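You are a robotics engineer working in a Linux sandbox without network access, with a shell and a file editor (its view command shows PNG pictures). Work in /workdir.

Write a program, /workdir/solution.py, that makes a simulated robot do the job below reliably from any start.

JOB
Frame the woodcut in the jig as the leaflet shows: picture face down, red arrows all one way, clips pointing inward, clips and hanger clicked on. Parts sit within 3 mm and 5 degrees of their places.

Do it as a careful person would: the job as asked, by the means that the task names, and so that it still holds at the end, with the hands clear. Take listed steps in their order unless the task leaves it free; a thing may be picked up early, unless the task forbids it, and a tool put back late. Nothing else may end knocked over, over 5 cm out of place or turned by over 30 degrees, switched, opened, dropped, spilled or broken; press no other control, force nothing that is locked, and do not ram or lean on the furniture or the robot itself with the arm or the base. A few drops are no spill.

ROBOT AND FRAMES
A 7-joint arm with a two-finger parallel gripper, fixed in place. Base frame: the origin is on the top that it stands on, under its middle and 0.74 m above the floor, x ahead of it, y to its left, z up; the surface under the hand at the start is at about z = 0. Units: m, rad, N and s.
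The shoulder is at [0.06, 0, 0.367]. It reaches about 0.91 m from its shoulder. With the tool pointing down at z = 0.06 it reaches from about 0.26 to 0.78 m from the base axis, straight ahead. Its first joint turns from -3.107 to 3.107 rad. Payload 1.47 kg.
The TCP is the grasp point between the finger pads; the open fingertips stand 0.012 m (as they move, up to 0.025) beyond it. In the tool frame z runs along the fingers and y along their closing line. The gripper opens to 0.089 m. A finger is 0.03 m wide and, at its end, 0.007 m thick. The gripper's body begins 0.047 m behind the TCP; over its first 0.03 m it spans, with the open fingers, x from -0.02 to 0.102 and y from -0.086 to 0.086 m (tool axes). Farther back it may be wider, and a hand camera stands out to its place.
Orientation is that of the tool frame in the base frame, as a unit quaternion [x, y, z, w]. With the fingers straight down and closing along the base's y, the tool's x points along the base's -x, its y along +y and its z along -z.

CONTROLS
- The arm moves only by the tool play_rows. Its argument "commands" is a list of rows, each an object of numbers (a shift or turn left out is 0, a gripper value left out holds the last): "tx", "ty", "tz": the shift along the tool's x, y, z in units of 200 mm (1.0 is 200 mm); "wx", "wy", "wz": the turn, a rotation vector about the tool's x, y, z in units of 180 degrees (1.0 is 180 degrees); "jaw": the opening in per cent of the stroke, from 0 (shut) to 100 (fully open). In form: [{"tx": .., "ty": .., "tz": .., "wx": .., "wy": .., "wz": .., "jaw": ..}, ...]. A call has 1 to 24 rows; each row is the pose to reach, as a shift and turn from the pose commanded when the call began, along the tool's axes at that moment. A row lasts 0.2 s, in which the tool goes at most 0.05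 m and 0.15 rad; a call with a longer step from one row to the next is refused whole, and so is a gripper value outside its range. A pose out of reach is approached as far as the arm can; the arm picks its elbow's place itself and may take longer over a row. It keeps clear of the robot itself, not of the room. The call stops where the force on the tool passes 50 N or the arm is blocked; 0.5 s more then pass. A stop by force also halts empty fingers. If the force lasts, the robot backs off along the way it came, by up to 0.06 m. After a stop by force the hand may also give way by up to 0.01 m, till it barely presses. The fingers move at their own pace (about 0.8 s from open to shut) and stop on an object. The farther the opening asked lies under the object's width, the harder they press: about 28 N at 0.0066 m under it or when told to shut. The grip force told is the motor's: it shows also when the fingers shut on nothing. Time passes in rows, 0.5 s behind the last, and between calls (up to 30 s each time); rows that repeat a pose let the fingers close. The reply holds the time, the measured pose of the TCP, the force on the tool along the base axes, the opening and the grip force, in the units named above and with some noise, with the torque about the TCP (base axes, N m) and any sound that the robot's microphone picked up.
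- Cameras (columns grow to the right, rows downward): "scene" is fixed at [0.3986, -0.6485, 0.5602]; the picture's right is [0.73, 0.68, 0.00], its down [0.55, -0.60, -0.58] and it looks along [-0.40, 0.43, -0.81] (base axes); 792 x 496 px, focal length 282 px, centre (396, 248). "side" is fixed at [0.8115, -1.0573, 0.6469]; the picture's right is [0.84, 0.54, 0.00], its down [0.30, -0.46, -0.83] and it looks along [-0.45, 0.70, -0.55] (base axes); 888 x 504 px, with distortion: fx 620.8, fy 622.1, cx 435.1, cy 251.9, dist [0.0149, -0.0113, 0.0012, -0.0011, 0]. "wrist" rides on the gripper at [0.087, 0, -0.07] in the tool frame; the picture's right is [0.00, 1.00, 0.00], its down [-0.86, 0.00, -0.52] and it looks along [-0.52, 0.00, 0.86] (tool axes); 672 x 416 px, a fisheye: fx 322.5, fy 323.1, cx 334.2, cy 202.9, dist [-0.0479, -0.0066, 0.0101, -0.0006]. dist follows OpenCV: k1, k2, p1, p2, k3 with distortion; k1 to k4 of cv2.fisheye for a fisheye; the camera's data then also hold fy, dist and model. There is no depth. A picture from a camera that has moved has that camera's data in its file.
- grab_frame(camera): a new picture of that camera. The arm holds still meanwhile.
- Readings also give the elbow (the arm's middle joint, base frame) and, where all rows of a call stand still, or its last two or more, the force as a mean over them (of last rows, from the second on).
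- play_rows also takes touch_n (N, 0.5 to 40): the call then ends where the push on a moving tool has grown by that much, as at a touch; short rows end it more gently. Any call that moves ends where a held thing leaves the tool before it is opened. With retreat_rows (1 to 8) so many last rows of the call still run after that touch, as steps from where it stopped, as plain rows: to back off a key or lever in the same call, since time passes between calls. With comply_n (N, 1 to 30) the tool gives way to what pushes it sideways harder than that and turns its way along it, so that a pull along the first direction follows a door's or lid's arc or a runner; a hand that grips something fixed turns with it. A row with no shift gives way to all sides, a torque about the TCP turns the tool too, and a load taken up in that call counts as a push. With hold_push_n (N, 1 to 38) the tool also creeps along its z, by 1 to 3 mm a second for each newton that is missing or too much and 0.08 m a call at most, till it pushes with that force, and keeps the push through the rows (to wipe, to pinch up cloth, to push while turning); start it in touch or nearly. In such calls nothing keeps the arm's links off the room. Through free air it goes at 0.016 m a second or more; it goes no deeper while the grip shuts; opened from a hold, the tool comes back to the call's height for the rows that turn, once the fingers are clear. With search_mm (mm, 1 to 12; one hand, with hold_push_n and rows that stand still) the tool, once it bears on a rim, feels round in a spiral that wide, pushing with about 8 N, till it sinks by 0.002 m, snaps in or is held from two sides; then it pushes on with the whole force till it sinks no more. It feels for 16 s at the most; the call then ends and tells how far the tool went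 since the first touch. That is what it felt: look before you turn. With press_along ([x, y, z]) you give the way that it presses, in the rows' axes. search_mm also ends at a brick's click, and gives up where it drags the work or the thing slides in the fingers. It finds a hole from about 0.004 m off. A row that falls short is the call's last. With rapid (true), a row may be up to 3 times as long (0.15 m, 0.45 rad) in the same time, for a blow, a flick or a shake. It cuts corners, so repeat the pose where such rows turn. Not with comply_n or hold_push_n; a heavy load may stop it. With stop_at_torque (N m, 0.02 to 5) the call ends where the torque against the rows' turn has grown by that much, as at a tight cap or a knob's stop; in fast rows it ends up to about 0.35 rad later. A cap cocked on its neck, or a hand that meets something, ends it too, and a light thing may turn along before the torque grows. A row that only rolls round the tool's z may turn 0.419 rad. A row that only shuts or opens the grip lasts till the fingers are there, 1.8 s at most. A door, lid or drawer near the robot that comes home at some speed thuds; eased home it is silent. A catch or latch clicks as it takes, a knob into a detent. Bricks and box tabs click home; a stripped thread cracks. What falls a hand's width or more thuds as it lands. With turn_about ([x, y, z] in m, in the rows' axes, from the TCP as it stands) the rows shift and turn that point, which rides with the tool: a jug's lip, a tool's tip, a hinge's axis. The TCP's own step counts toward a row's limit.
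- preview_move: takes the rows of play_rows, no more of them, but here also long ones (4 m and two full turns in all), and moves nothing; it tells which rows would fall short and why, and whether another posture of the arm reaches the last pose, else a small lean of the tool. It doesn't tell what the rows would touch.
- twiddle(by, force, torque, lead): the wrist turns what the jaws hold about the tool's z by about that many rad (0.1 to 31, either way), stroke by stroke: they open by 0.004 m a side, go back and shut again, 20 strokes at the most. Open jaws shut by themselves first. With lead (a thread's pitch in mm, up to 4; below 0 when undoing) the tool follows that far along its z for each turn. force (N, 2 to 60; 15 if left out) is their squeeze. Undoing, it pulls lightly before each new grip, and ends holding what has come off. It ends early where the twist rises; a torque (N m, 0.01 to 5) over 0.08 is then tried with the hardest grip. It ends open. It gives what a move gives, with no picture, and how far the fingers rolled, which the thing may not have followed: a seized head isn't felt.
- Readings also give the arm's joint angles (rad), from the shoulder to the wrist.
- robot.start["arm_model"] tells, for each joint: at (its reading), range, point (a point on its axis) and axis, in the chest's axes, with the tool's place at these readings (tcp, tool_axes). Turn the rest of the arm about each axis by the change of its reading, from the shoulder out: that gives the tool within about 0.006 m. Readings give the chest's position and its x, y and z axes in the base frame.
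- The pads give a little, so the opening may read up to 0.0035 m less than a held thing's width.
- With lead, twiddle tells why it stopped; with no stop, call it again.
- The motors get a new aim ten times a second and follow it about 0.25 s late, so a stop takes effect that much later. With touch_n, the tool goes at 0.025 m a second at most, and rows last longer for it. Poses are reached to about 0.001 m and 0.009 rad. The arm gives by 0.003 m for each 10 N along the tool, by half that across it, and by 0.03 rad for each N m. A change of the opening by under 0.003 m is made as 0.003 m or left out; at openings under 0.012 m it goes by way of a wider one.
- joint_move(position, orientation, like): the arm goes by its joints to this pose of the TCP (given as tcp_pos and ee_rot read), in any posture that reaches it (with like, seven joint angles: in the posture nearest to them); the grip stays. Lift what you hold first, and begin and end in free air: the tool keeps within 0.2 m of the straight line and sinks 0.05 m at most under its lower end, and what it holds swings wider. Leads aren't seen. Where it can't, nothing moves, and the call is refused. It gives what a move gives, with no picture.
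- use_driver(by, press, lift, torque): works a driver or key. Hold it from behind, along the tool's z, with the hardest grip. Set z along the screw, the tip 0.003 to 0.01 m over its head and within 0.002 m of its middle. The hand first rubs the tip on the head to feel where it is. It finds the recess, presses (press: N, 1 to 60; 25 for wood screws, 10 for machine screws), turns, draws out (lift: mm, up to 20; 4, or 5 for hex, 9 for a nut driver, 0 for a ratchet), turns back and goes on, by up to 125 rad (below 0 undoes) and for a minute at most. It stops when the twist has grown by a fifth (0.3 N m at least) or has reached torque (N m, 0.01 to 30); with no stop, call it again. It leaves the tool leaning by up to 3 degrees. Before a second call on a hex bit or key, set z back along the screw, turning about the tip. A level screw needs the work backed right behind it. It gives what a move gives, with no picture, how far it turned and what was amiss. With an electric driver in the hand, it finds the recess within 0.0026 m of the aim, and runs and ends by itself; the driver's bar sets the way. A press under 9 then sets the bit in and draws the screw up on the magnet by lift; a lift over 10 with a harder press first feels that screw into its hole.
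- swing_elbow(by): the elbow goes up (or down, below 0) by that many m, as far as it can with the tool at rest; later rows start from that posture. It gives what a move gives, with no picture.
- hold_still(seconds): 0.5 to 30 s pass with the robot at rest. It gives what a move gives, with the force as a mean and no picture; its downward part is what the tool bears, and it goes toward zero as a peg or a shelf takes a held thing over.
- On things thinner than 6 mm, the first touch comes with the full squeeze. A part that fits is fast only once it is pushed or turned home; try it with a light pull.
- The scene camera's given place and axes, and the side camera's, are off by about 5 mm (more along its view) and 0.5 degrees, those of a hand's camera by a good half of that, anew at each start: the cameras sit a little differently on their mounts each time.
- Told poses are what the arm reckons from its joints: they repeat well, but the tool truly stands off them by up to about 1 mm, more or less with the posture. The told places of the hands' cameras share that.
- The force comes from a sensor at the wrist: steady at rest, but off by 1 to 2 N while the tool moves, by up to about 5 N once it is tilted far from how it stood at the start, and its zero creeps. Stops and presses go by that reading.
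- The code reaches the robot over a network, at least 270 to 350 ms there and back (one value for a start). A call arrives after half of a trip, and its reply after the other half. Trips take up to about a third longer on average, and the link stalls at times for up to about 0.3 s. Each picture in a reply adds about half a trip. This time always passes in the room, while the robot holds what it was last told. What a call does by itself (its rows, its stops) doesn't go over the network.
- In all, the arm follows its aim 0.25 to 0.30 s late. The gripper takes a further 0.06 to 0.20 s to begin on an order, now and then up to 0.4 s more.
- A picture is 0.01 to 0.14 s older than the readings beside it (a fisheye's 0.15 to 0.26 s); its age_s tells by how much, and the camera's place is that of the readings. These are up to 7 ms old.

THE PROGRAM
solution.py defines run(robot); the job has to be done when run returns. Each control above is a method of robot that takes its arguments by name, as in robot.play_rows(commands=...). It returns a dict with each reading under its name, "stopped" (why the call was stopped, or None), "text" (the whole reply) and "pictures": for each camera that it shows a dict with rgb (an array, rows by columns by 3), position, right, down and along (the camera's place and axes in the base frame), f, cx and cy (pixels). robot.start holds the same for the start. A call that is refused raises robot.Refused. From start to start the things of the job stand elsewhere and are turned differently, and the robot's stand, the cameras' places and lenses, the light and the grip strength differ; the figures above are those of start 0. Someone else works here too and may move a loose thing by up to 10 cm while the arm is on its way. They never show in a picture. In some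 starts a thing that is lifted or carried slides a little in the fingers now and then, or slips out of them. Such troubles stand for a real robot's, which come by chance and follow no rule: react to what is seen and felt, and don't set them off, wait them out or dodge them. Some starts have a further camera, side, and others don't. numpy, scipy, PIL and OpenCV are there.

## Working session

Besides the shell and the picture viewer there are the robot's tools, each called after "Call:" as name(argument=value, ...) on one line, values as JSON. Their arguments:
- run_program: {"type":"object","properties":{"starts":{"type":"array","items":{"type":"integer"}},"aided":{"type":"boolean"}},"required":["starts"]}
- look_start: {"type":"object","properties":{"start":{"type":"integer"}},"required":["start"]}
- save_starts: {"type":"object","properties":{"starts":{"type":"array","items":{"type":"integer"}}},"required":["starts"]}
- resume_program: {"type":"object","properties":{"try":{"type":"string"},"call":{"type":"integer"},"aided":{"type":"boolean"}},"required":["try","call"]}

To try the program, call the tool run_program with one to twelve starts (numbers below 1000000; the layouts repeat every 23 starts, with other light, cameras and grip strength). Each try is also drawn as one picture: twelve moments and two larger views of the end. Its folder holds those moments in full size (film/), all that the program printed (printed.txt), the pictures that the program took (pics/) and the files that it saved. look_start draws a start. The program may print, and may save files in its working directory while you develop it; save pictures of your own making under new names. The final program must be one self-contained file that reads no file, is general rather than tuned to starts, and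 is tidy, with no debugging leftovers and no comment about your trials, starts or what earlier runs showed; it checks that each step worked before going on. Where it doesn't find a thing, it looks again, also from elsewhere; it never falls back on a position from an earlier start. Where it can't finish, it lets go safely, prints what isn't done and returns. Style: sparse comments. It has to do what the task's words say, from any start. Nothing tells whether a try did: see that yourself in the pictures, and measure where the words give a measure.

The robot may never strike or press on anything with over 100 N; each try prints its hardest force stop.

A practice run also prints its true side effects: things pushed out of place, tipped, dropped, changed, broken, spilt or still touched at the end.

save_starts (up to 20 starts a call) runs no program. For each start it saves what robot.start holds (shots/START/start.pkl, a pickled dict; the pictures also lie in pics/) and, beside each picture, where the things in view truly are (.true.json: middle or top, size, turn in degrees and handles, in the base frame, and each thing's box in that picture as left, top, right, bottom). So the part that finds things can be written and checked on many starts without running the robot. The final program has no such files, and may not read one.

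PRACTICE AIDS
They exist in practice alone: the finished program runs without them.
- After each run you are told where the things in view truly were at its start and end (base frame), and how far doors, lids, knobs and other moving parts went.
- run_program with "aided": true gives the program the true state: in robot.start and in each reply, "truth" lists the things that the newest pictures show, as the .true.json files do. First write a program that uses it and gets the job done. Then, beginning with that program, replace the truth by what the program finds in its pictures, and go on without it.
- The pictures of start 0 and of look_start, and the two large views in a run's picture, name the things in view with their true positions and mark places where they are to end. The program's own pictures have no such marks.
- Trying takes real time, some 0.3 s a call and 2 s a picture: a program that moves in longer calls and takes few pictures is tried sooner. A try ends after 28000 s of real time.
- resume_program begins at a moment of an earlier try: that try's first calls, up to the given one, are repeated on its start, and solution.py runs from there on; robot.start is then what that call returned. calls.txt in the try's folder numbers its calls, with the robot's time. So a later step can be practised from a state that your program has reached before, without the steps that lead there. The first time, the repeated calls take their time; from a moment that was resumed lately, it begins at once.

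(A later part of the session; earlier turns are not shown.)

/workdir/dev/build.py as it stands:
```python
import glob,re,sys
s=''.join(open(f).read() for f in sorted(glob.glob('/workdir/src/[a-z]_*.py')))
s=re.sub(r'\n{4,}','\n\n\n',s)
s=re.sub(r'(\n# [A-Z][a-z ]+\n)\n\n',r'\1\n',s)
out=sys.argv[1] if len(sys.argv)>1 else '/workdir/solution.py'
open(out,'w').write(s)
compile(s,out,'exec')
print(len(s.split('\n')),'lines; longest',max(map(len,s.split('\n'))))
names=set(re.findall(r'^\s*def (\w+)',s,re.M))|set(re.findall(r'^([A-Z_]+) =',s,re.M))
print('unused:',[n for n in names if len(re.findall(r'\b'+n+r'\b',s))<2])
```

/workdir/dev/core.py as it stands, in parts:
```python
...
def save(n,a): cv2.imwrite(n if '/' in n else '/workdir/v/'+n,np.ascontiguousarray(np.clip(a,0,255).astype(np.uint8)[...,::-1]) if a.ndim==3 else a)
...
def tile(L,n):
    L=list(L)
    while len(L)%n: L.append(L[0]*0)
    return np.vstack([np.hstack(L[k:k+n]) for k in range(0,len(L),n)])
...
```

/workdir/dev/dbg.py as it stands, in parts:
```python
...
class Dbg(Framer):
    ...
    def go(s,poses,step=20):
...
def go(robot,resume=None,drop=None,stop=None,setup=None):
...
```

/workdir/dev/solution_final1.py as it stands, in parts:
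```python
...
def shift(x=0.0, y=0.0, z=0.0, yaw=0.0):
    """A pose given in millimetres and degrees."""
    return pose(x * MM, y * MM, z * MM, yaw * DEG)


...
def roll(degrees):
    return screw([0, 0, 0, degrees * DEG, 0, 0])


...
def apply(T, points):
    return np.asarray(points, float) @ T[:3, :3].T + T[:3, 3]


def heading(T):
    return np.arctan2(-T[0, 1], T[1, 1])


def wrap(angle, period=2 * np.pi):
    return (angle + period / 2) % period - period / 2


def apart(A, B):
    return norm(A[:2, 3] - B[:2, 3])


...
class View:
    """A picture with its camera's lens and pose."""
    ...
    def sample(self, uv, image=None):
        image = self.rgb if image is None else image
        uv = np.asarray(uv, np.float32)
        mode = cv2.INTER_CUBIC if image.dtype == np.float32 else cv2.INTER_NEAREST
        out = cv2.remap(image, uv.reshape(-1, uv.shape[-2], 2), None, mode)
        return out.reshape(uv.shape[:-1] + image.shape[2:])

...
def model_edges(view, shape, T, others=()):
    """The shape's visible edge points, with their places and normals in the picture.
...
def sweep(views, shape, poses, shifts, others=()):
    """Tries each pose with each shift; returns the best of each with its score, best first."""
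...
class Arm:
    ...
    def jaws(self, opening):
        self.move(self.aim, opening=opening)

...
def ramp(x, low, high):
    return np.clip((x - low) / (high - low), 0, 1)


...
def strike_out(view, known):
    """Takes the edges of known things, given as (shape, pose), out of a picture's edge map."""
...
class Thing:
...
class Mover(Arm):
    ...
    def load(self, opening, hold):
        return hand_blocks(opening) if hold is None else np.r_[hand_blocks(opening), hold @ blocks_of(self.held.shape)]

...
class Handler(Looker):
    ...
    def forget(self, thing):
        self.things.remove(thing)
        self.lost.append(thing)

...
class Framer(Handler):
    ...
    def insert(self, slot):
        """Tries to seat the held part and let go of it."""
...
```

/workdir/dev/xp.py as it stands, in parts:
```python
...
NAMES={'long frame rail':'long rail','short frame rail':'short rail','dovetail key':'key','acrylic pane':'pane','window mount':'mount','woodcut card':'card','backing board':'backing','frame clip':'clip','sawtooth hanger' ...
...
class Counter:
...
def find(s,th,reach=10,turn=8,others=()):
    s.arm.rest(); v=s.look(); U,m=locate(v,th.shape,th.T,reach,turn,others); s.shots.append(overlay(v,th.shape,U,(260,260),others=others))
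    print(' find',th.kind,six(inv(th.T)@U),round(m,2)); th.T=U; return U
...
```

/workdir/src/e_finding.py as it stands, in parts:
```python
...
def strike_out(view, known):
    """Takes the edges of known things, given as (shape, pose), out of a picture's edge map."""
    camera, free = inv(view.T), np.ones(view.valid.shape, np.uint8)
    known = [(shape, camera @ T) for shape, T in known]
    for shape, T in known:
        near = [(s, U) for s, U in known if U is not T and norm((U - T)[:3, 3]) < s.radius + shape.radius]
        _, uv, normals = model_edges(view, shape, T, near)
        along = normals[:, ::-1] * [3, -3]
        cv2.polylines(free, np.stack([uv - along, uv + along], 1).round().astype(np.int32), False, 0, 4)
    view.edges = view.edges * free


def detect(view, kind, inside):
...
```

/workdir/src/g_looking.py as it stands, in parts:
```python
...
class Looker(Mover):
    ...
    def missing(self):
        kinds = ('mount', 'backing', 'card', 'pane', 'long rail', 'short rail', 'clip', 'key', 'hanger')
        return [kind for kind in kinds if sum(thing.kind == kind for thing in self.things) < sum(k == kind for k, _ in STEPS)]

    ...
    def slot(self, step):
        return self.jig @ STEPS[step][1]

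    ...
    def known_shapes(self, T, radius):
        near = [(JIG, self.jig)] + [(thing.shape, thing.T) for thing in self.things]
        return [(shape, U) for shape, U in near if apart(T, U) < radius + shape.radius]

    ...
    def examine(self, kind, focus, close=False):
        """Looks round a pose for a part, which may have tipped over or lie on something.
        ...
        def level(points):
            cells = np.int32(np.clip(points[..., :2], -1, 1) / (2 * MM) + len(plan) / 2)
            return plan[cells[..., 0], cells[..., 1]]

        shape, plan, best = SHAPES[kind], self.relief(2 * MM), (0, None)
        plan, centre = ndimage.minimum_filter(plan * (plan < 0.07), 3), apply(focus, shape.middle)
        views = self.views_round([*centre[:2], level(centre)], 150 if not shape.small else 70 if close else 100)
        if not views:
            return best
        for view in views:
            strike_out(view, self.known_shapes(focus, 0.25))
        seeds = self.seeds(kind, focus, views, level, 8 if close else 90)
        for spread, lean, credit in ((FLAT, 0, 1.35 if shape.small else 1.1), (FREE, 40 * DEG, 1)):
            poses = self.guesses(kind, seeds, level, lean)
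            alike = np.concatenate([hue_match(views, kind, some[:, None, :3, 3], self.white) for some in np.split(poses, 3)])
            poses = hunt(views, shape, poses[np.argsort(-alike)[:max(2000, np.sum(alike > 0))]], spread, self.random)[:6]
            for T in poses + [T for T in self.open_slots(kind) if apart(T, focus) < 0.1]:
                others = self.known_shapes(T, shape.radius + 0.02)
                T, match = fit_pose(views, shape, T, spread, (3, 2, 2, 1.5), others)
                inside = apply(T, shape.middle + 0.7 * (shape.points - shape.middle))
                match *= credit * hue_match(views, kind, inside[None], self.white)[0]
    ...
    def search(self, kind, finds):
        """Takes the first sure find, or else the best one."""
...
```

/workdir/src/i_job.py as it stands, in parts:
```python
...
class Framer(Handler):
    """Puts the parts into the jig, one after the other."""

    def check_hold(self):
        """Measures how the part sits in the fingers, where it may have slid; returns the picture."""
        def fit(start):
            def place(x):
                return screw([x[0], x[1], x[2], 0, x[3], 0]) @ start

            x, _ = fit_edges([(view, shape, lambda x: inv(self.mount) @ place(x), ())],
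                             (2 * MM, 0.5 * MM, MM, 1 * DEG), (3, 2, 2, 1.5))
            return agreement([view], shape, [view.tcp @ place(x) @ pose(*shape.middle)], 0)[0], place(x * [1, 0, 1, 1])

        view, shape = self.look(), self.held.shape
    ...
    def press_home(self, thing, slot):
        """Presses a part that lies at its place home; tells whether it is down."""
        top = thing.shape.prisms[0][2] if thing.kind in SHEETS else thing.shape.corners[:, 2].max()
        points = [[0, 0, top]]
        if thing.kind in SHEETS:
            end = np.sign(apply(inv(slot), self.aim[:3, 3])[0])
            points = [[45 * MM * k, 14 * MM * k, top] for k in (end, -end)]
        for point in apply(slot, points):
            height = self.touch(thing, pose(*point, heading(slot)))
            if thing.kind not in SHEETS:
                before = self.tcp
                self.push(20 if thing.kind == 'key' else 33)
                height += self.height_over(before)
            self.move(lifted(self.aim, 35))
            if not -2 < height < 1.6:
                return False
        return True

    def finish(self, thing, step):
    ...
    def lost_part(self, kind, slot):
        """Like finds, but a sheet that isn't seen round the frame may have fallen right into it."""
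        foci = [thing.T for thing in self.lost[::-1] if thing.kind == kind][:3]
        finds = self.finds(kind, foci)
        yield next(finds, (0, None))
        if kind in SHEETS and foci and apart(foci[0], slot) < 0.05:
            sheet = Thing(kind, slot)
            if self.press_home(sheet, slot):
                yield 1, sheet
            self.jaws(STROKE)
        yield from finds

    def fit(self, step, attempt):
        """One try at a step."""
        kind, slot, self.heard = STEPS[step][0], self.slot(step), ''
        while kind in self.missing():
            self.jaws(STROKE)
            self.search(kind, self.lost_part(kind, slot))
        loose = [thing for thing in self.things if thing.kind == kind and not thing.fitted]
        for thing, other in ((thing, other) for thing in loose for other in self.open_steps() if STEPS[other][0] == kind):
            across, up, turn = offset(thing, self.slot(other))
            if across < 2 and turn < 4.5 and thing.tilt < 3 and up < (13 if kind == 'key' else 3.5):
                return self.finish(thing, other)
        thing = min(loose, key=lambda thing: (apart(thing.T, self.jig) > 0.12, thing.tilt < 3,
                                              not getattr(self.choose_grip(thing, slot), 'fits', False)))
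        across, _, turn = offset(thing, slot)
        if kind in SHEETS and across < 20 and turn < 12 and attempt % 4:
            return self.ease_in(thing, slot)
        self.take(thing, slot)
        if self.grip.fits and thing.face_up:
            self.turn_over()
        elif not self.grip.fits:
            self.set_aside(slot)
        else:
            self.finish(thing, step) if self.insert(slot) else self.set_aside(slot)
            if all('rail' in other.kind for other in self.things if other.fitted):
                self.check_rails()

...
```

```bash
cd /workdir/dev; cat > /tmp/p.py <<'E'
p='/workdir/src/i_job.py'; s=open(p).read()
def sub(a,b):
    global s
    assert s.count(a)==1,a; s=s.replace(a,b)
sub('''    """Puts the parts into the jig, one after the other."""

''','''    """Puts the parts into the jig, one after the other."""

    vacant = False  # a touch has shown that the next sheet isn't in the frame

''')
sub('''            if not -2 < height < 1.6:
                return False
''','''            if not -2 < height < 1.6:
                self.vacant = thing.kind in SHEETS and height < 0
                return False
''')
sub('''        """Like finds, but a sheet that isn't seen round the frame may have fallen right into it."""
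        foci = [thing.T for thing in self.lost[::-1] if thing.kind == kind][:3]
        finds = self.finds(kind, foci)
        yield next(finds, (0, None))
        if kind in SHEETS and foci and apart(foci[0], slot) < 0.05:
''','''        """Like finds, but only a touch tells for sure whether a sheet has fallen right into the frame."""
        def disproved(thing):
            return self.vacant and thing is not None and apart(thing.T, slot) < 0.015

        foci = [thing.T for thing in self.lost[::-1] if thing.kind == kind][:3]
        finds = (find for find in self.finds(kind, foci) if not disproved(find[1]))
        yield next(finds, (0, None))
        if kind in SHEETS and foci and apart(foci[0], slot) < 0.05 and not self.vacant:
''')
sub('''        while kind in self.missing():
            self.jaws(STROKE)
            self.search(kind, self.lost_part(kind, slot))
''','''        try:
            while kind in self.missing():
                self.jaws(STROKE)
                self.search(kind, self.lost_part(kind, slot))
        finally:
            self.vacant = False
''')
open(p,'w').write(s)
E
python /tmp/p.py; python - <<'E'
from core import *
import glob
F=sorted(glob.glob('/workdir/runs/042_start208/pics/*_wrist.png'),key=lambda f:int(f.split('/')[-1].split('_')[0]))
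L=[]
for f in F[-32:-8]:
    im=cv2.imread(f)[...,::-1]; c=cv2.resize(im[:340,90:580],None,fx=.5,fy=.5,interpolation=cv2.INTER_AREA).copy(); cv2.putText(c,f.split('/')[-1][:3],(2,16),0,.5,(255,255,0),1); L.append(c)
save('a.png',tile(L,6))
E
```

```text
(no output)
```

View /workdir/v/a.png

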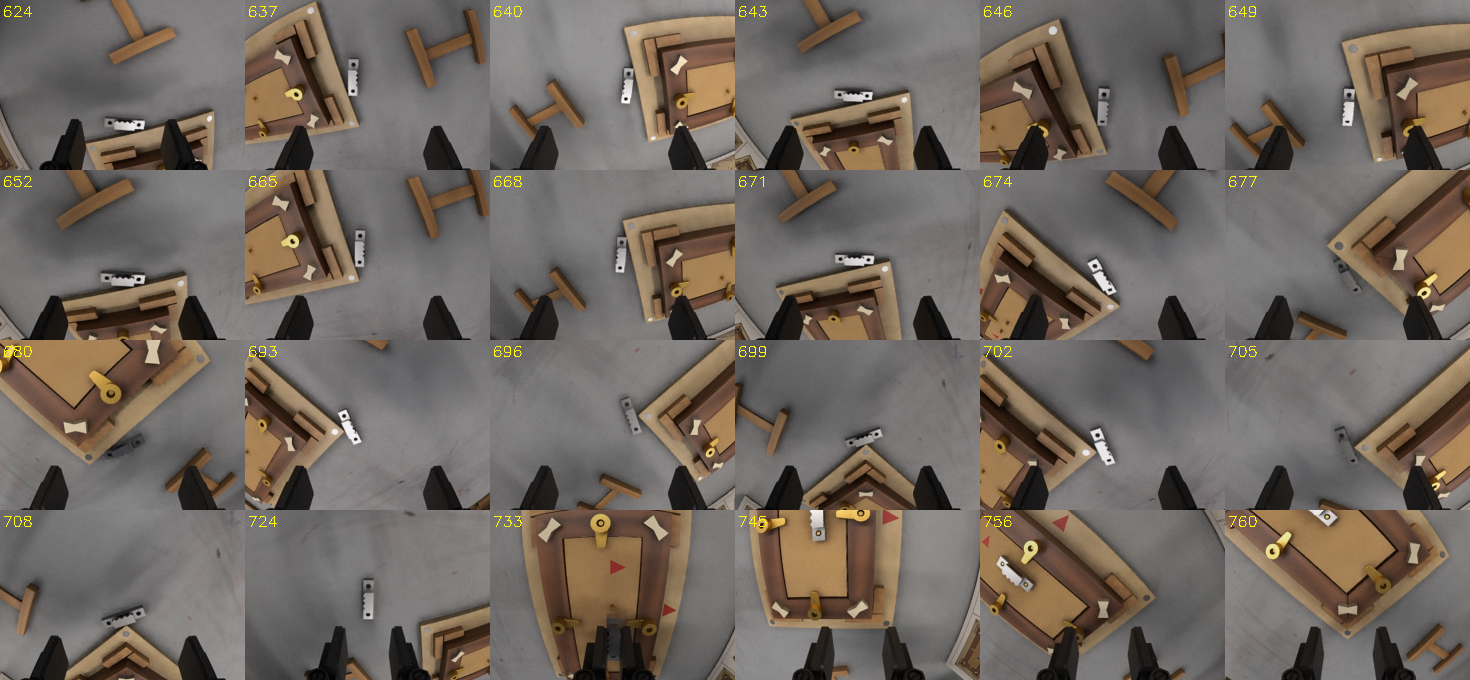

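```bash
cd /workdir; cat > solution.py <<'E'
import sys; sys.path.insert(0,'/workdir/dev')
import dbg, core
def setup(A):
    A.aim=A.tcp
    p=[t for t in A.things if t.kind=='pane'][0]; p.T=A.jig@core.shift(-10,-120,30); A.forget(p)
    A.things.append(core.Thing('pane',A.slot(8)))
def run(robot): dbg.go(robot,resume='/workdir/runs/043_start206/ck299.pkl',setup=setup,stop=lambda s:s.k[0]>=9 or s.k[1]>6)
E
```

```text
(no output)
```

Call:
resume_program(try="042_start206", call=325, aided=true)

```text
start 206: the program ran to its end; ended at 1613 s after 468 calls; force stops 0; side effects: none; picture: runs/045_start206/film.png
truly, at the start (base frame, m): long frame rail middle [0.384, -0.429, 0.015], turned 104.0 degrees; long frame rail middle [0.528, -0.658, 0.015], turned 36.0 degrees; short frame rail middle [0.356, -0.21, 0.015], turned 59.0 degrees; short frame rail middle [0.55, -0.105, 0.015], turned -68.0 degrees; dovetail key middle [0.312, -0.083, 0.009], turned -114.0 degrees; dovetail key middle [0.37, -0.11, 0.009], turned 174.0 degrees; dovetail key middle [0.281, -0.193, 0.009], turned -88.0 degrees; dovetail key middle [0.366, -0.289, 0.009], turned -101.0 degrees; acrylic pane middle [0.307, -0.683, 0.014], turned 113.0 degrees; window mount middle [0.224, -0.718, 0.013], turned 113.0 degrees; woodcut card middle [0.141, -0.753, 0.013], turned 113.0 degrees; backing board middle [0.173, -0.137, 0.017], turned 114.0 degrees; frame clip middle [0.458, -0.556, 0.006], turned 159.0 degrees; frame clip middle [0.504, -0.229, 0.006], turned -56.0 degrees; frame clip middle [0.5, -0.329, 0.006], turned 162.0 degrees; frame clip middle [0.153, -0.283, 0.006], turned 15.0 degrees
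truly, at the end (base frame, m): long frame rail middle [0.288, -0.431, 0.024], turned 90.0 degrees; long frame rail middle [0.212, -0.43, 0.024], turned -90.0 degrees; short frame rail middle [0.25, -0.513, 0.024], turned 0.0 degrees; short frame rail middle [0.25, -0.347, 0.024], turned -180.0 degrees; dovetail key middle [0.212, -0.346, 0.028], turned -135.0 degrees; dovetail key middle [0.289, -0.347, 0.028], turned -49.0 degrees; dovetail key middle [0.211, -0.514, 0.028], turned 138.0 degrees; dovetail key middle [0.289, -0.514, 0.028], turned -135.0 degrees; acrylic pane middle [0.251, -0.43, 0.02], turned -90.0 degrees; window mount middle [0.224, -0.718, 0.013], turned 113.0 degrees; woodcut card middle [0.141, -0.753, 0.013], turned 113.0 degrees; backing board middle [0.173, -0.137, 0.017], turned 114.0 degrees; frame clip middle [0.458, -0.556, 0.006], turned 159.0 degrees; frame clip middle [0.504, -0.229, 0.006], turned -56.0 degrees; frame clip middle [0.5, -0.329, 0.006], turned 162.0 degrees; frame clip middle [0.153, -0.283, 0.006], turned 15.0 degrees
end (9, 1) 767 1613.2 562 cpu 183 MB 273
```

```bash
cd /workdir; cat runs/045_start206/log.txt | cut -c1-150 | head -40
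```

```text
[299 0s] STEP 8 pane 1
[303 639s]    height touch -4.8
[304 640s]   TROUBLE the pane does not sit right
[305 642s]  again 8 pane 2
[316 659s]   EXAMINE pane 0.25 [0.5, -0.4, 8.0] tilt 0 off 1  true-
[327 684s]   EXAMINE pane 0.16 [-80.1, -138.0, -9.0] tilt 0 off 72  true[-0.3, -0.8, 0.5, 0.6] tilt0/0
[371 775s]   EXAMINE pane 0.15 [-80.1, -138.5, -9.0] tilt 0 off 0  true[-0.4, -1.2, 0.5, 0.3] tilt0/0
[443 919s]   EXAMINE pane 0.21 [-0.4, -0.2, 8.2] tilt 0 off 70  true-
[452 946s]   EXAMINE pane 0.23 [-166.8, 27.0, 44.5] tilt 39 off 238  true-
[459 969s]   TROUBLE the grip on the pane failed
[460 971s]  again 8 pane 3
[472 989s]   EXAMINE pane 0.12 [-238.1, -50.7, 5.6] tilt 13 off 105  true-
[482 1012s]   EXAMINE pane 0.26 [0.2, -0.4, 7.9] tilt 0 off 0  true-
[486 1030s]    height touch -5.1
[487 1031s]   TROUBLE the pane does not sit right
[488 1032s]  again 8 pane 4
[499 1049s]   EXAMINE pane 0.25 [0.9, 0.2, 7.6] tilt 0 off 1  true-
[510 1075s]   EXAMINE pane 0.12 [-238.3, -50.5, 6.3] tilt 13 off 105  true-
[554 1166s]   EXAMINE pane 0.14 [-79.9, -138.5, -9.0] tilt 0 off 1  true[0.3, 1.3, 0.5, 0.3] tilt0/0
[626 1309s]   EXAMINE pane 0.23 [-0.3, -0.3, 8.4] tilt 0 off 70  true-
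[635 1334s]   EXAMINE pane 0.22 [-168.2, 23.7, 44.2] tilt 35 off 239  true-
[642 1355s]   TROUBLE the grip on the pane failed
[643 1356s]  again 8 pane 5
[655 1374s]   EXAMINE pane 0.11 [-239.7, -46.4, 6.3] tilt 13 off 100  true-
[665 1398s]   EXAMINE pane 0.25 [0.3, 0.4, 8.0] tilt 0 off 1  true-
[669 1414s]    height touch -5.4
[670 1416s]   TROUBLE the pane does not sit right
[671 1417s]  again 8 pane 6
[682 1434s]   EXAMINE pane 0.21 [0.2, -0.3, 8.1] tilt 0 off 0  true-
[693 1460s]   EXAMINE pane 0.12 [-248.3, -25.9, 6.5] tilt 14 off 94  true-
[737 1550s]   EXAMINE pane 0.21 [-80.1, -138.0, -9.0] tilt 0 off 0  true[-0.4, -0.8, 0.5, 0.2] tilt0/0
[744 1570s]   took pane tilt 0 w 58 58.3 fits True short 0.1 part tilt 0
[748 1580s]   hold pane [-0.3, 1.0, 1.0] o 58.3 true[-0.9, 0.1, 0.4, 0.7] tilt7/6
[750 1584s]    height insert_sheet 0.3
[751 1587s]   wall -0.6 1.0 True
[759 1601s]    height touch -0.4
[766 1612s]    height touch -0.3
[767 1613s] STEP 9 mount 1
[767 1613s] stopped for practice
```

```bash
cd /workdir/dev; cat > q1.py <<'E'
# re-run examine offline for all saved sheet exams, and store the candidates
import sys,glob; sys.path.insert(0,'/workdir/dev')
import core
from core import *
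from xp import NAMES
from multiprocessing import Pool
class Off(Looker):
    def __init__(s,d):
        s.jig=d['jig']; s.furniture=d['furniture']; s.slats=d['slats']; s.white=d.get('white'); s.held=None; s.random=np.random.default_rng(0); s.things=[]
        for k,T,st in d['things']:
            t=Thing(k,T); t.step=st; s.things.append(t)
        s.vs=[]
        for v in d['views']:
            w=View.__new__(View); w.__dict__.update(v); w.rgb=w.rgb.astype(np.float32); s.vs.append(w)
    def views_round(s,*a): return s.vs
def work(f):
    d=pickle.load(open(f,'rb')); kind=d['kind']
    if kind not in SHEETS or not d.get('truth') or not d['views']: return
    A=Off(d); got=[]; fp=core.fit_pose
    def spy(views,shape,T,spread=FLAT,*a,**k):
        o=fp(views,shape,T,spread,*a,**k)
        if len(a): got.append((o[0],o[1],spread is FLAT))
        return o
    core.fit_pose=spy
    try: A.examine(kind,d['focus'])
    finally: core.fit_pose=fp
    L=[t for t in d['truth'] if NAMES.get(t['name'])==kind]; shape=SHAPES[kind]; out=[]
    for T,m,flat in got:
        e=min([norm(t['centre']-apply(T,shape.middle))/MM+abs(wrap(t['yaw']-heading(T)/DEG,180))+abs(t['tilt']%180-Thing(kind,T).tilt if t['tilt']<90 else 0)*.5 for t in L],default=999)
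        sw=sweep(A.vs,shape,[T],np.zeros((1,3)),A.known_shapes(T,shape.radius+.02))[0][0]
        out.append((T,m,sw,flat,e))
    return f,kind,out
if __name__=='__main__':
    F=sorted(glob.glob('/workdir/runs/0[2-4]*/exam*.pkl'))
    with Pool(6) as p: R=[r for r in p.map(work,F,1) if r]
    pickle.dump(R,open('q1.pkl','wb')); print(len(F),len(R))
E
nproc; OMP_NUM_THREADS=1 OPENBLAS_NUM_THREADS=1 timeout 570 python q1.py 2>&1 | tail -5
```

```text
2
    return self._map_async(func, iterable, mapstar, chunksize).get()
           ~~~~~~~~~~~~~~~~~~~~~~~~~~~~~~~~~~~~~~~~~~~~~~~~~~~~~~~^^
    raise self._value
KeyError: 'slats'
```

```bash
cd /workdir/dev; sed -i "s/s.slats=d\['slats'\]/s.slats=d.get('slats',[])/; s/Pool(6)/Pool(2)/" q1.py; python - <<'E'
import glob,pickle,collections,sys
sys.path.insert(0,'.')
import core
c=collections.Counter()
for f in glob.glob('/workdir/runs/0[2-4]*/exam*.pkl'):
    d=pickle.load(open(f,'rb')); c[d['kind'],bool(d.get('truth'))]+=1
print(c)
E
OMP_NUM_THREADS=1 OPENBLAS_NUM_THREADS=1 timeout 1500 python q1.py 2>&1 | tail -3
```

```text
Counter({('short rail', True): 113, ('key', True): 82, ('hanger', True): 78, ('mount', True): 65, ('pane', True): 47, ('clip', True): 36, ('long rail', True): 33, ('card', True): 29, ('backing', True): 4, ('long rail', False): 4, ('card', False): 2, ('clip', False): 2, ('key', False): 2})
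497 145
```

```bash
cd /workdir/dev; cat > q2.py <<'E'
from q1 import *
R=pickle.load(open('q1.pkl','rb'))
def traced(views,shape,T,others,n=8):
    side=[];ev=[];ev2=[]
    for view in views:
        cam=inv(view.T); P,uv,N=model_edges(view,shape,cam@T,[(s,cam@U) for s,U in others])
        k=len(uv)//n*n
        if k<n: continue
        P,uv,N=P[:k],uv[:k],N[:k]
        s=np.arange(-8,8.1,.5); line=uv[:,None]+s[:,None]*N[:,None]
        ok=(view.sample(line[:,12:21],view.valid).min(1)>0)&(view.sample(uv[:,None],view.free)[:,0]>0)
        prof=view.sample(line,view.smooth).reshape(-1,n,len(s),3).mean(1)
        slope=norm(prof[:,2:]-prof[:,:-2],axis=2)
        near=slope[:,12:19].max(1); base=np.median(slope,1); rim=np.maximum(slope[:,10],slope[:,20])
        good=ok.reshape(-1,n).mean(1)>.7
        c=P.reshape(-1,n,3).mean(1)[:,:2]/shape.corners.max(0)[:2]
        sd=np.where(abs(c[:,0])>abs(c[:,1]),c[:,0]>0,2+(c[:,1]>0))
        side+=list(sd[good]); ev+=list(ramp(near/(base+.3),1.5,3.5)[good]); ev2+=list((ramp(near/(base+.3),1.5,3.5)*(near>rim))[good])
    side,ev,ev2=map(np.array,(side,ev,ev2))
    return [[e[side==k].sum()/((side==k).sum()+1.5) for k in range(4)] for e in (ev,ev2)]
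out=[]
for f,kind,C in R:
    d=pickle.load(open(f,'rb')); A=Off(d); shape=SHAPES[kind]
    for v in A.vs:
        v.smooth=cv2.GaussianBlur(22*np.sqrt(v.rgb+10),(0,0),.7); v.__dict__['edges']=np.ones(v.valid.shape,np.uint8); strike_out(v,A.known_shapes(d['focus'],.25)); v.free=v.edges
    for T,m,sw,flat,e in C:
        a,b=traced(A.vs,shape,T,A.known_shapes(T,shape.radius+.02))
        out.append((f[14:-4],kind,e,m,sw,flat,a,b,apart(T,A.jig),T[2,3],Thing(kind,T).tilt))
pickle.dump(out,open('q2.pkl','wb'))
E
python q2.py; cat > q3.py <<'E'
import pickle,numpy as np,itertools
O=pickle.load(open('q2.pkl','rb'))
S={'old':lambda o:o[3]*o[4]*(1.1 if o[5] else 1),
 'mean':lambda o:np.mean(o[7]),'min':lambda o:np.min(o[7]),'geo':lambda o:np.prod(o[7])**.25,'geo_a':lambda o:np.prod(o[6])**.25,
 'geo2*m':lambda o:np.prod(o[7])**.5*o[3],'geo2*old':lambda o:np.prod(o[7])**.5*o[3]*o[4]*(1.1 if o[5] else 1)}
for kinds in (['pane'],['mount','card','backing']):
  print(kinds)
  for n,fn in S.items():
    t=[];fa=[];wrong=0
    for f,g in itertools.groupby([o for o in O if o[1] in kinds],lambda o:o[0]):
        g=list(g); b=max(g,key=fn); tr=[fn(o) for o in g if o[2]<5]; ff=[fn(o) for o in g if o[2]>25]
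        if tr and b[8]>.03: t.append(max(tr))
        wrong+= bool(tr) and b[2]>6
        if ff: fa.append(max(ff))
    print(f'{n:9s} true(out of frame) low',np.round(sorted(t)[:8],2),'false top',np.round(sorted(fa)[::-1][:10],2),'wrongbest',wrong,len(t),len(fa))
E
python q3.py
```

```text
['pane']
old       true(out of frame) low [0.13 0.14 0.15 0.15 0.2  0.2  0.21 0.21] false top [0.34 0.28 0.28 0.26 0.26 0.25 0.25 0.24 0.23 0.23] wrongbest 0 26 21
mean      true(out of frame) low [0.76 0.78 0.79 0.8  0.83 0.84 0.85 0.86] false top [0.75 0.75 0.74 0.73 0.7  0.61 0.59 0.59 0.56 0.53] wrongbest 0 26 21
min       true(out of frame) low [0.5  0.57 0.64 0.69 0.7  0.73 0.73 0.73] false top [0.7  0.67 0.67 0.62 0.58 0.52 0.48 0.47 0.31 0.27] wrongbest 2 26 21
geo       true(out of frame) low [0.74 0.77 0.78 0.78 0.83 0.84 0.85 0.86] false top [0.75 0.75 0.73 0.72 0.7  0.59 0.57 0.56 0.56 0.48] wrongbest 2 26 21
geo_a     true(out of frame) low [0.79 0.8  0.83 0.86 0.88 0.88 0.89 0.9 ] false top [0.75 0.75 0.73 0.72 0.7  0.66 0.65 0.59 0.56 0.51] wrongbest 2 26 21
geo2*m    true(out of frame) low [0.26 0.27 0.29 0.32 0.33 0.34 0.35 0.37] false top [0.3  0.3  0.27 0.26 0.25 0.22 0.2  0.16 0.15 0.15] wrongbest 2 26 21
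geo2*old  true(out of frame) low [0.09 0.11 0.11 0.12 0.12 0.14 0.14 0.15] false top [0.14 0.13 0.12 0.11 0.11 0.08 0.08 0.07 0.07 0.05] wrongbest 2 26 21
['mount', 'card', 'backing']
old       true(out of frame) low [0.24 0.27 0.28 0.3  0.31 0.31 0.32 0.32] false top [0.11 0.03 0.02 0.02 0.02 0.02 0.01 0.01 0.01 0.  ] wrongbest 0 83 10
mean      true(out of frame) low [0.74 0.76 0.76 0.76 0.77 0.78 0.78 0.78] false top [0.42 0.29 0.19 0.12 0.12 0.11 0.11 0.11 0.   0.  ] wrongbest 0 83 10
min       true(out of frame) low [0.32 0.61 0.65 0.66 0.67 0.67 0.68 0.69] false top [0.19 0.09 0.09 0.04 0.03 0.03 0.02 0.01 0.   0.  ] wrongbest 3 83 10
geo       true(out of frame) low [0.69 0.76 0.76 0.76 0.77 0.77 0.78 0.78] false top [0.3  0.28 0.17 0.1  0.08 0.08 0.07 0.07 0.   0.  ] wrongbest 3 83 10
geo_a     true(out of frame) low [0.78 0.79 0.8  0.8  0.8  0.8  0.8  0.8 ] false top [0.39 0.37 0.35 0.24 0.21 0.14 0.14 0.12 0.   0.  ] wrongbest 3 83 10
geo2*m    true(out of frame) low [0.34 0.36 0.37 0.37 0.4  0.41 0.41 0.42] false top [0.02 0.01 0.01 0.   0.   0.   0.   0.   0.   0.  ] wrongbest 3 83 10
geo2*old  true(out of frame) low [0.15 0.16 0.2  0.2  0.2  0.21 0.22 0.22] false top [0.01 0.   0.   0.   0.   0.   0.   0.   0.   0.  ] wrongbest 3 83 10
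```

```bash
cd /workdir/dev; cat > q4.py <<'E'
import pickle,numpy as np,itertools
O=pickle.load(open('q2.pkl','rb'))
old=lambda o:o[3]*o[4]*(1.1 if o[5] else 1)
for f,g in itertools.groupby([o for o in O if o[1]=='pane' or o[8]<.03],lambda o:o[0]):
    b=max(g,key=old)
    if b[2]>5 or b[8]<.03 or old(b)<.22: print(f,b[1],'T' if b[2]<5 else 'F',f'old {old(b):.2f} mean {np.mean(b[7]):.2f} a {np.mean(b[6]):.2f}',f'd{b[8]*1e3:.0f} z{b[9]*1e3:.0f} t{b[10]:.0f}')
E
python q4.py
```

```text
020_start0/exam607 card F old 0.00 mean 0.00 a 0.00 d1 z24 t0
021_start2/exam932 pane T old 0.65 mean 0.83 a 0.83 d1 z18 t0
021_start2/exam968 mount F old 0.01 mean 0.16 a 0.25 d1 z20 t0
023_start16/exam1023 backing F old 0.00 mean 0.00 a 0.00 d0 z26 t0
023_start16/exam548 pane T old 0.26 mean 0.62 a 0.62 d2 z24 t5
023_start16/exam566 pane T old 0.56 mean 0.85 a 0.85 d0 z18 t3
023_start16/exam602 mount F old 0.01 mean 0.29 a 0.36 d1 z21 t0
023_start3/exam711 mount F old 0.01 mean 0.12 a 0.15 d1 z21 t0
023_start3/exam749 mount F old 0.02 mean 0.11 a 0.12 d1 z21 t0
024_start3/exam749 mount F old 0.02 mean 0.11 a 0.11 d0 z21 t0
026_start3/exam749 mount F old 0.02 mean 0.11 a 0.11 d0 z21 t0
027_start3/exam749 mount F old 0.02 mean 0.07 a 0.26 d1 z20 t0
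027_start3/exam869 mount T old 0.30 mean 0.68 a 0.90 d1 z22 t2
027_start3/exam905 card F old 0.03 mean 0.00 a 0.20 d2 z23 t0
028_start47/exam608 card T old 0.08 mean 0.14 a 0.14 d1 z25 t1
028_start53/exam391 mount T old 0.24 mean 0.77 a 0.89 d2 z27 t3
028_start53/exam408 mount T old 0.23 mean 0.76 a 0.90 d2 z27 t4
028_start53/exam426 mount T old 0.24 mean 0.65 a 0.90 d2 z27 t3
028_start53/exam445 mount T old 0.34 mean 0.76 a 0.91 d1 z22 t0
030_start54/exam394 card T old 0.38 mean 0.79 a 0.79 d4 z31 t5
030_start54/exam411 card T old 0.08 mean 0.20 a 0.40 d2 z30 t3
030_start54/exam507 card T old 0.07 mean 0.49 a 0.49 d3 z30 t3
030_start54/exam516 card T old 0.07 mean 0.41 a 0.51 d2 z30 t3
030_start54/exam657 card T old 0.23 mean 0.42 a 0.42 d9 z28 t3
030_start54/exam674 card T old 0.15 mean 0.56 a 0.56 d7 z28 t3
030_start54/exam691 card T old 0.17 mean 0.21 a 0.21 d1 z25 t1
034_start126/exam364 pane T old 0.21 mean 0.78 a 0.91 d287 z12 t1
035_start133/exam395 pane T old 0.23 mean 0.57 a 0.57 d6 z25 t5
035_start133/exam413 pane T old 0.30 mean 0.70 a 0.71 d4 z25 t5
035_start133/exam431 pane T old 0.59 mean 0.79 a 0.79 d1 z19 t1
036_start138/exam329 pane T old 0.24 mean 0.81 a 0.81 d3 z25 t5
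036_start138/exam347 pane T old 0.74 mean 0.76 a 0.76 d1 z19 t1
037_start146/exam356 mount T old 0.28 mean 0.77 a 0.85 d8 z28 t4
037_start146/exam373 mount T old 0.33 mean 0.67 a 0.91 d1 z23 t1
043_start206/exam364 pane T old 0.22 mean 0.90 a 0.91 d138 z3 t4
043_start206/exam463 pane T old 0.20 mean 0.86 a 0.91 d145 z1 t2
044_start206/exam311 pane T old 0.13 mean 0.84 a 0.90 d160 z0 t2
044_start206/exam324 pane T old 0.20 mean 0.87 a 0.90 d160 z0 t0
045_start206/exam316 pane F old 0.25 mean 0.68 a 0.68 d1 z17 t1
045_start206/exam327 pane T old 0.15 mean 0.84 a 0.89 d160 z0 t0
045_start206/exam371 pane T old 0.15 mean 0.88 a 0.88 d160 z0 t0
045_start206/exam443 pane F old 0.21 mean 0.53 a 0.53 d0 z17 t1
045_start206/exam452 pane F old 0.23 mean 0.56 a 0.66 d171 z57 t37
045_start206/exam472 pane F old 0.08 mean 0.44 a 0.44 d244 z21 t30
045_start206/exam482 pane F old 0.26 mean 0.73 a 0.73 d0 z17 t1
045_start206/exam499 pane F old 0.23 mean 0.75 a 0.75 d1 z18 t2
045_start206/exam510 pane F old 0.13 mean 0.29 a 0.30 d244 z15 t13
045_start206/exam554 pane T old 0.14 mean 0.87 a 0.88 d160 z0 t0
045_start206/exam626 pane F old 0.23 mean 0.59 a 0.59 d0 z17 t1
045_start206/exam635 pane F old 0.21 mean 0.57 a 0.67 d164 z60 t37
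045_start206/exam655 pane F old 0.12 mean 0.30 a 0.32 d245 z15 t13
045_start206/exam665 pane F old 0.24 mean 0.72 a 0.72 d1 z17 t1
045_start206/exam682 pane F old 0.22 mean 0.70 a 0.70 d0 z17 t1
045_start206/exam693 pane F old 0.12 mean 0.32 a 0.35 d244 z15 t14
045_start206/exam737 pane T old 0.21 mean 0.88 a 0.91 d160 z0 t0
```

```bash
cd /workdir/dev; cat > /tmp/p.py <<'E'
def edit(p,*pairs):
    p='/workdir/src/'+p; s=open(p).read()
    for a,b in pairs:
        assert s.count(a)==1,a; s=s.replace(a,b)
    open(p,'w').write(s)
edit('e_finding.py',('''    view.edges = view.edges * free

''','''    view.edges, view.free = view.edges * free, free * view.valid


def outline_shown(views, shape, T, others):
    """The share of a sheet's sides along which pictures, with known things struck out, show a faint edge."""
    shown, counts = np.zeros(4), np.full(4, 1.5)
    for view in views:
        camera = inv(view.T)
        edges = model_edges(view, shape, camera @ T, [(s, camera @ U) for s, U in others])
        points, uv, normals = (a[:len(a) // 8 * 8].reshape(-1, 8, a.shape[1]) for a in edges)
        if len(uv):
            across = uv[:, :, None] + np.arange(-8, 8.1, 0.5)[:, None] * normals[:, :, None]
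            profile = view.sample(across, cv2.GaussianBlur(22 * np.sqrt(view.rgb + 10), (0, 0), 0.7)).mean(1)
            slope = norm(profile[:, 2:] - profile[:, :-2], axis=2)
            clear = view.sample(uv, view.free).mean(1) > 0.7
            x, y = (points.mean(1) / shape.corners.max(0))[:, :2].T
            side = np.where(np.abs(x) > np.abs(y), x > 0, 2 + (y > 0))
            shown += np.bincount(side, clear * ramp(slope[:, 12:19].max(1) / (np.median(slope, 1) + 0.3), 1.5, 3.5), 4)
            counts += np.bincount(side, clear, 4)
    return np.mean(shown / counts)

'''))
edit('g_looking.py',('''            return best
        thing = Thing(kind, T @ roll(180)''','''            return best
        if kind == 'pane' and apart(T, self.jig) > 0.03:
            others = self.known_shapes(T, shape.radius + 0.02)
            certainty = (certainty + max(0, outline_shown(views, shape, T, others) - 0.55)) / 2
        thing = Thing(kind, T @ roll(180)'''))
E
python /tmp/p.py; cat > q5.py <<'E'
from q1 import *
R=pickle.load(open('q1.pkl','rb')); t=[];fa=[]
for f,kind,C in R:
    if kind!='pane': continue
    d=pickle.load(open(f,'rb')); A=Off(d); shape=SHAPES[kind]
    for v in A.vs: strike_out(v,A.known_shapes(d['focus'],.25))
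    T,m,sw,flat,e=max(C,key=lambda c:c[1]*c[2]*(1.1 if c[3] else 1))
    if apart(T,A.jig)>.03:
        c=(m*sw*(1.1 if flat else 1)+max(0,outline_shown(A.vs,shape,T,A.known_shapes(T,shape.radius+.02))-.55))/2
        (t if e<5 else fa).append(round(float(c),2))
print(sorted(t),sorted(fa))
E
python q5.py
```

```text
[0.23, 0.24, 0.24, 0.24, 0.25, 0.26, 0.28, 0.28, 0.28, 0.28, 0.29, 0.32, 0.32, 0.34, 0.35, 0.36, 0.37, 0.38, 0.4, 0.42, 0.42, 0.43, 0.43, 0.43, 0.44, 0.44] [0.04, 0.06, 0.06, 0.06, 0.17, 0.17]
```

Call:
resume_program(try="042_start206", call=325, aided=true)

```text
start 206: the program ran to its end; ended at 748 s after 58 calls; force stops 0; side effects: none; picture: runs/046_start206/film.png
truly, at the start (base frame, m): long frame rail middle [0.384, -0.429, 0.015], turned 104.0 degrees; long frame rail middle [0.528, -0.658, 0.015], turned 36.0 degrees; short frame rail middle [0.356, -0.21, 0.015], turned 59.0 degrees; short frame rail middle [0.55, -0.105, 0.015], turned -68.0 degrees; dovetail key middle [0.312, -0.083, 0.009], turned -114.0 degrees; dovetail key middle [0.37, -0.11, 0.009], turned 174.0 degrees; dovetail key middle [0.281, -0.193, 0.009], turned -88.0 degrees; dovetail key middle [0.366, -0.289, 0.009], turned -101.0 degrees; acrylic pane middle [0.307, -0.683, 0.014], turned 113.0 degrees; window mount middle [0.224, -0.718, 0.013], turned 113.0 degrees; woodcut card middle [0.141, -0.753, 0.013], turned 113.0 degrees; backing board middle [0.173, -0.137, 0.017], turned 114.0 degrees; frame clip middle [0.458, -0.556, 0.006], turned 159.0 degrees; frame clip middle [0.504, -0.229, 0.006], turned -56.0 degrees; frame clip middle [0.5, -0.329, 0.006], turned 162.0 degrees; frame clip middle [0.153, -0.283, 0.006],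 turned 15.0 degrees
truly, at the end (base frame, m): long frame rail middle [0.288, -0.431, 0.024], turned 90.0 degrees; long frame rail middle [0.212, -0.43, 0.024], turned -90.0 degrees; short frame rail middle [0.25, -0.513, 0.024], turned 0.0 degrees; short frame rail middle [0.25, -0.347, 0.024], turned 180.0 degrees; dovetail key middle [0.212, -0.346, 0.028], turned -135.0 degrees; dovetail key middle [0.289, -0.347, 0.028], turned -45.0 degrees; dovetail key middle [0.212, -0.514, 0.028], turned 135.0 degrees; dovetail key middle [0.289, -0.514, 0.028], turned -135.0 degrees; acrylic pane middle [0.251, -0.431, 0.02], turned -90.0 degrees; window mount middle [0.224, -0.718, 0.013], turned 113.0 degrees; woodcut card middle [0.141, -0.753, 0.013], turned 113.0 degrees; backing board middle [0.173, -0.137, 0.017], turned 114.0 degrees; frame clip middle [0.458, -0.556, 0.006], turned 159.0 degrees; frame clip middle [0.504, -0.229, 0.006], turned -56.0 degrees; frame clip middle [0.5, -0.329, 0.006], turned 162.0 degrees; frame clip middle [0.153, -0.283, 0.006], turned 15.0 degrees
end (9, 1) 357 747.5 59 cpu 15 MB 244
```

```bash
cd /workdir; cat runs/046_start206/log.txt | cut -c1-150 | head -30
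```

```text
[299 0s] STEP 8 pane 1
[303 639s]    height touch -4.9
[304 640s]   TROUBLE the pane does not sit right
[305 642s]  again 8 pane 2
[316 659s]   EXAMINE pane 0.23 [0.6, 0.2, 8.2] tilt 0 off 1  true-
[327 683s]   EXAMINE pane 0.23 [-79.9, -138.1, -9.0] tilt 0 off 72  true[-0.1, -0.9, 0.5, 0.6] tilt0/0
[334 704s]   took pane tilt 0 w 58 58.0 fits True short 0.2 part tilt 0
[338 714s]   hold pane [1.2, -0.1, -0.3] o 58.0 true[-0.1, 0.5, 0.1, -0.2] tilt7/7
[340 719s]    height insert_sheet -0.2
[341 721s]   wall -0.6 1.2 True
[349 735s]    height touch -0.2
[356 746s]    height touch -0.1
[357 748s] STEP 9 mount 1
[357 748s] stopped for practice
```

```bash
cd /workdir; python - <<'E'
import glob,re,collections,numpy as np
H=collections.defaultdict(list)
for f in glob.glob('runs/0[2-4]*/log.txt'):
    L=open(f).read().split('\n'); kind=None
    for i,l in enumerate(L):
        m=re.search(r'(STEP|again) \d+ (\D+) \d',l)
        if m: kind=m[2]
        m=re.search(r'height touch (\S+)',l)
        if m and kind in('pane','mount','card','backing') and 'DRAG' not in L[i+1]: H[kind].append(float(m[1]))
for k,v in H.items():
    v=np.array(v); g=v[(v>-2)&(v<1.6)]; print(k,len(v),'ok range',np.sort(g)[:4],np.sort(g)[-4:],'deep',np.sort(v[v<=-2])[-5:],'high',np.sort(v[v>=1.6])[:4])
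E
```

```text
mount 132 ok range [-0.7 -0.7 -0.6 -0.6] [0.1 0.1 0.2 0.2] deep [-5.2 -5.  -4.9 -4.7 -4.6] high [2.1 2.3]
card 105 ok range [-0.5 -0.5 -0.5 -0.5] [0.1 0.1 0.1 0.1] deep [] high [2.1]
pane 115 ok range [-0.5 -0.5 -0.4 -0.4] [0.2 0.3 0.3 1.2] deep [-5.4 -5.1 -4.9 -4.8] high [11.  11.1]
backing 98 ok range [0.4 0.4 0.4 0.5] [1. 1. 1. 1.] deep [] high []
```

```bash
cd /workdir; python dev/build.py; cp solution.py dev/solution_final2.py; python -c "import solution"; diff dev/solution_final1.py solution.py | grep -c '^[<>]'
```

```text
1993 lines; longest 130
unused: ['run']
45
```

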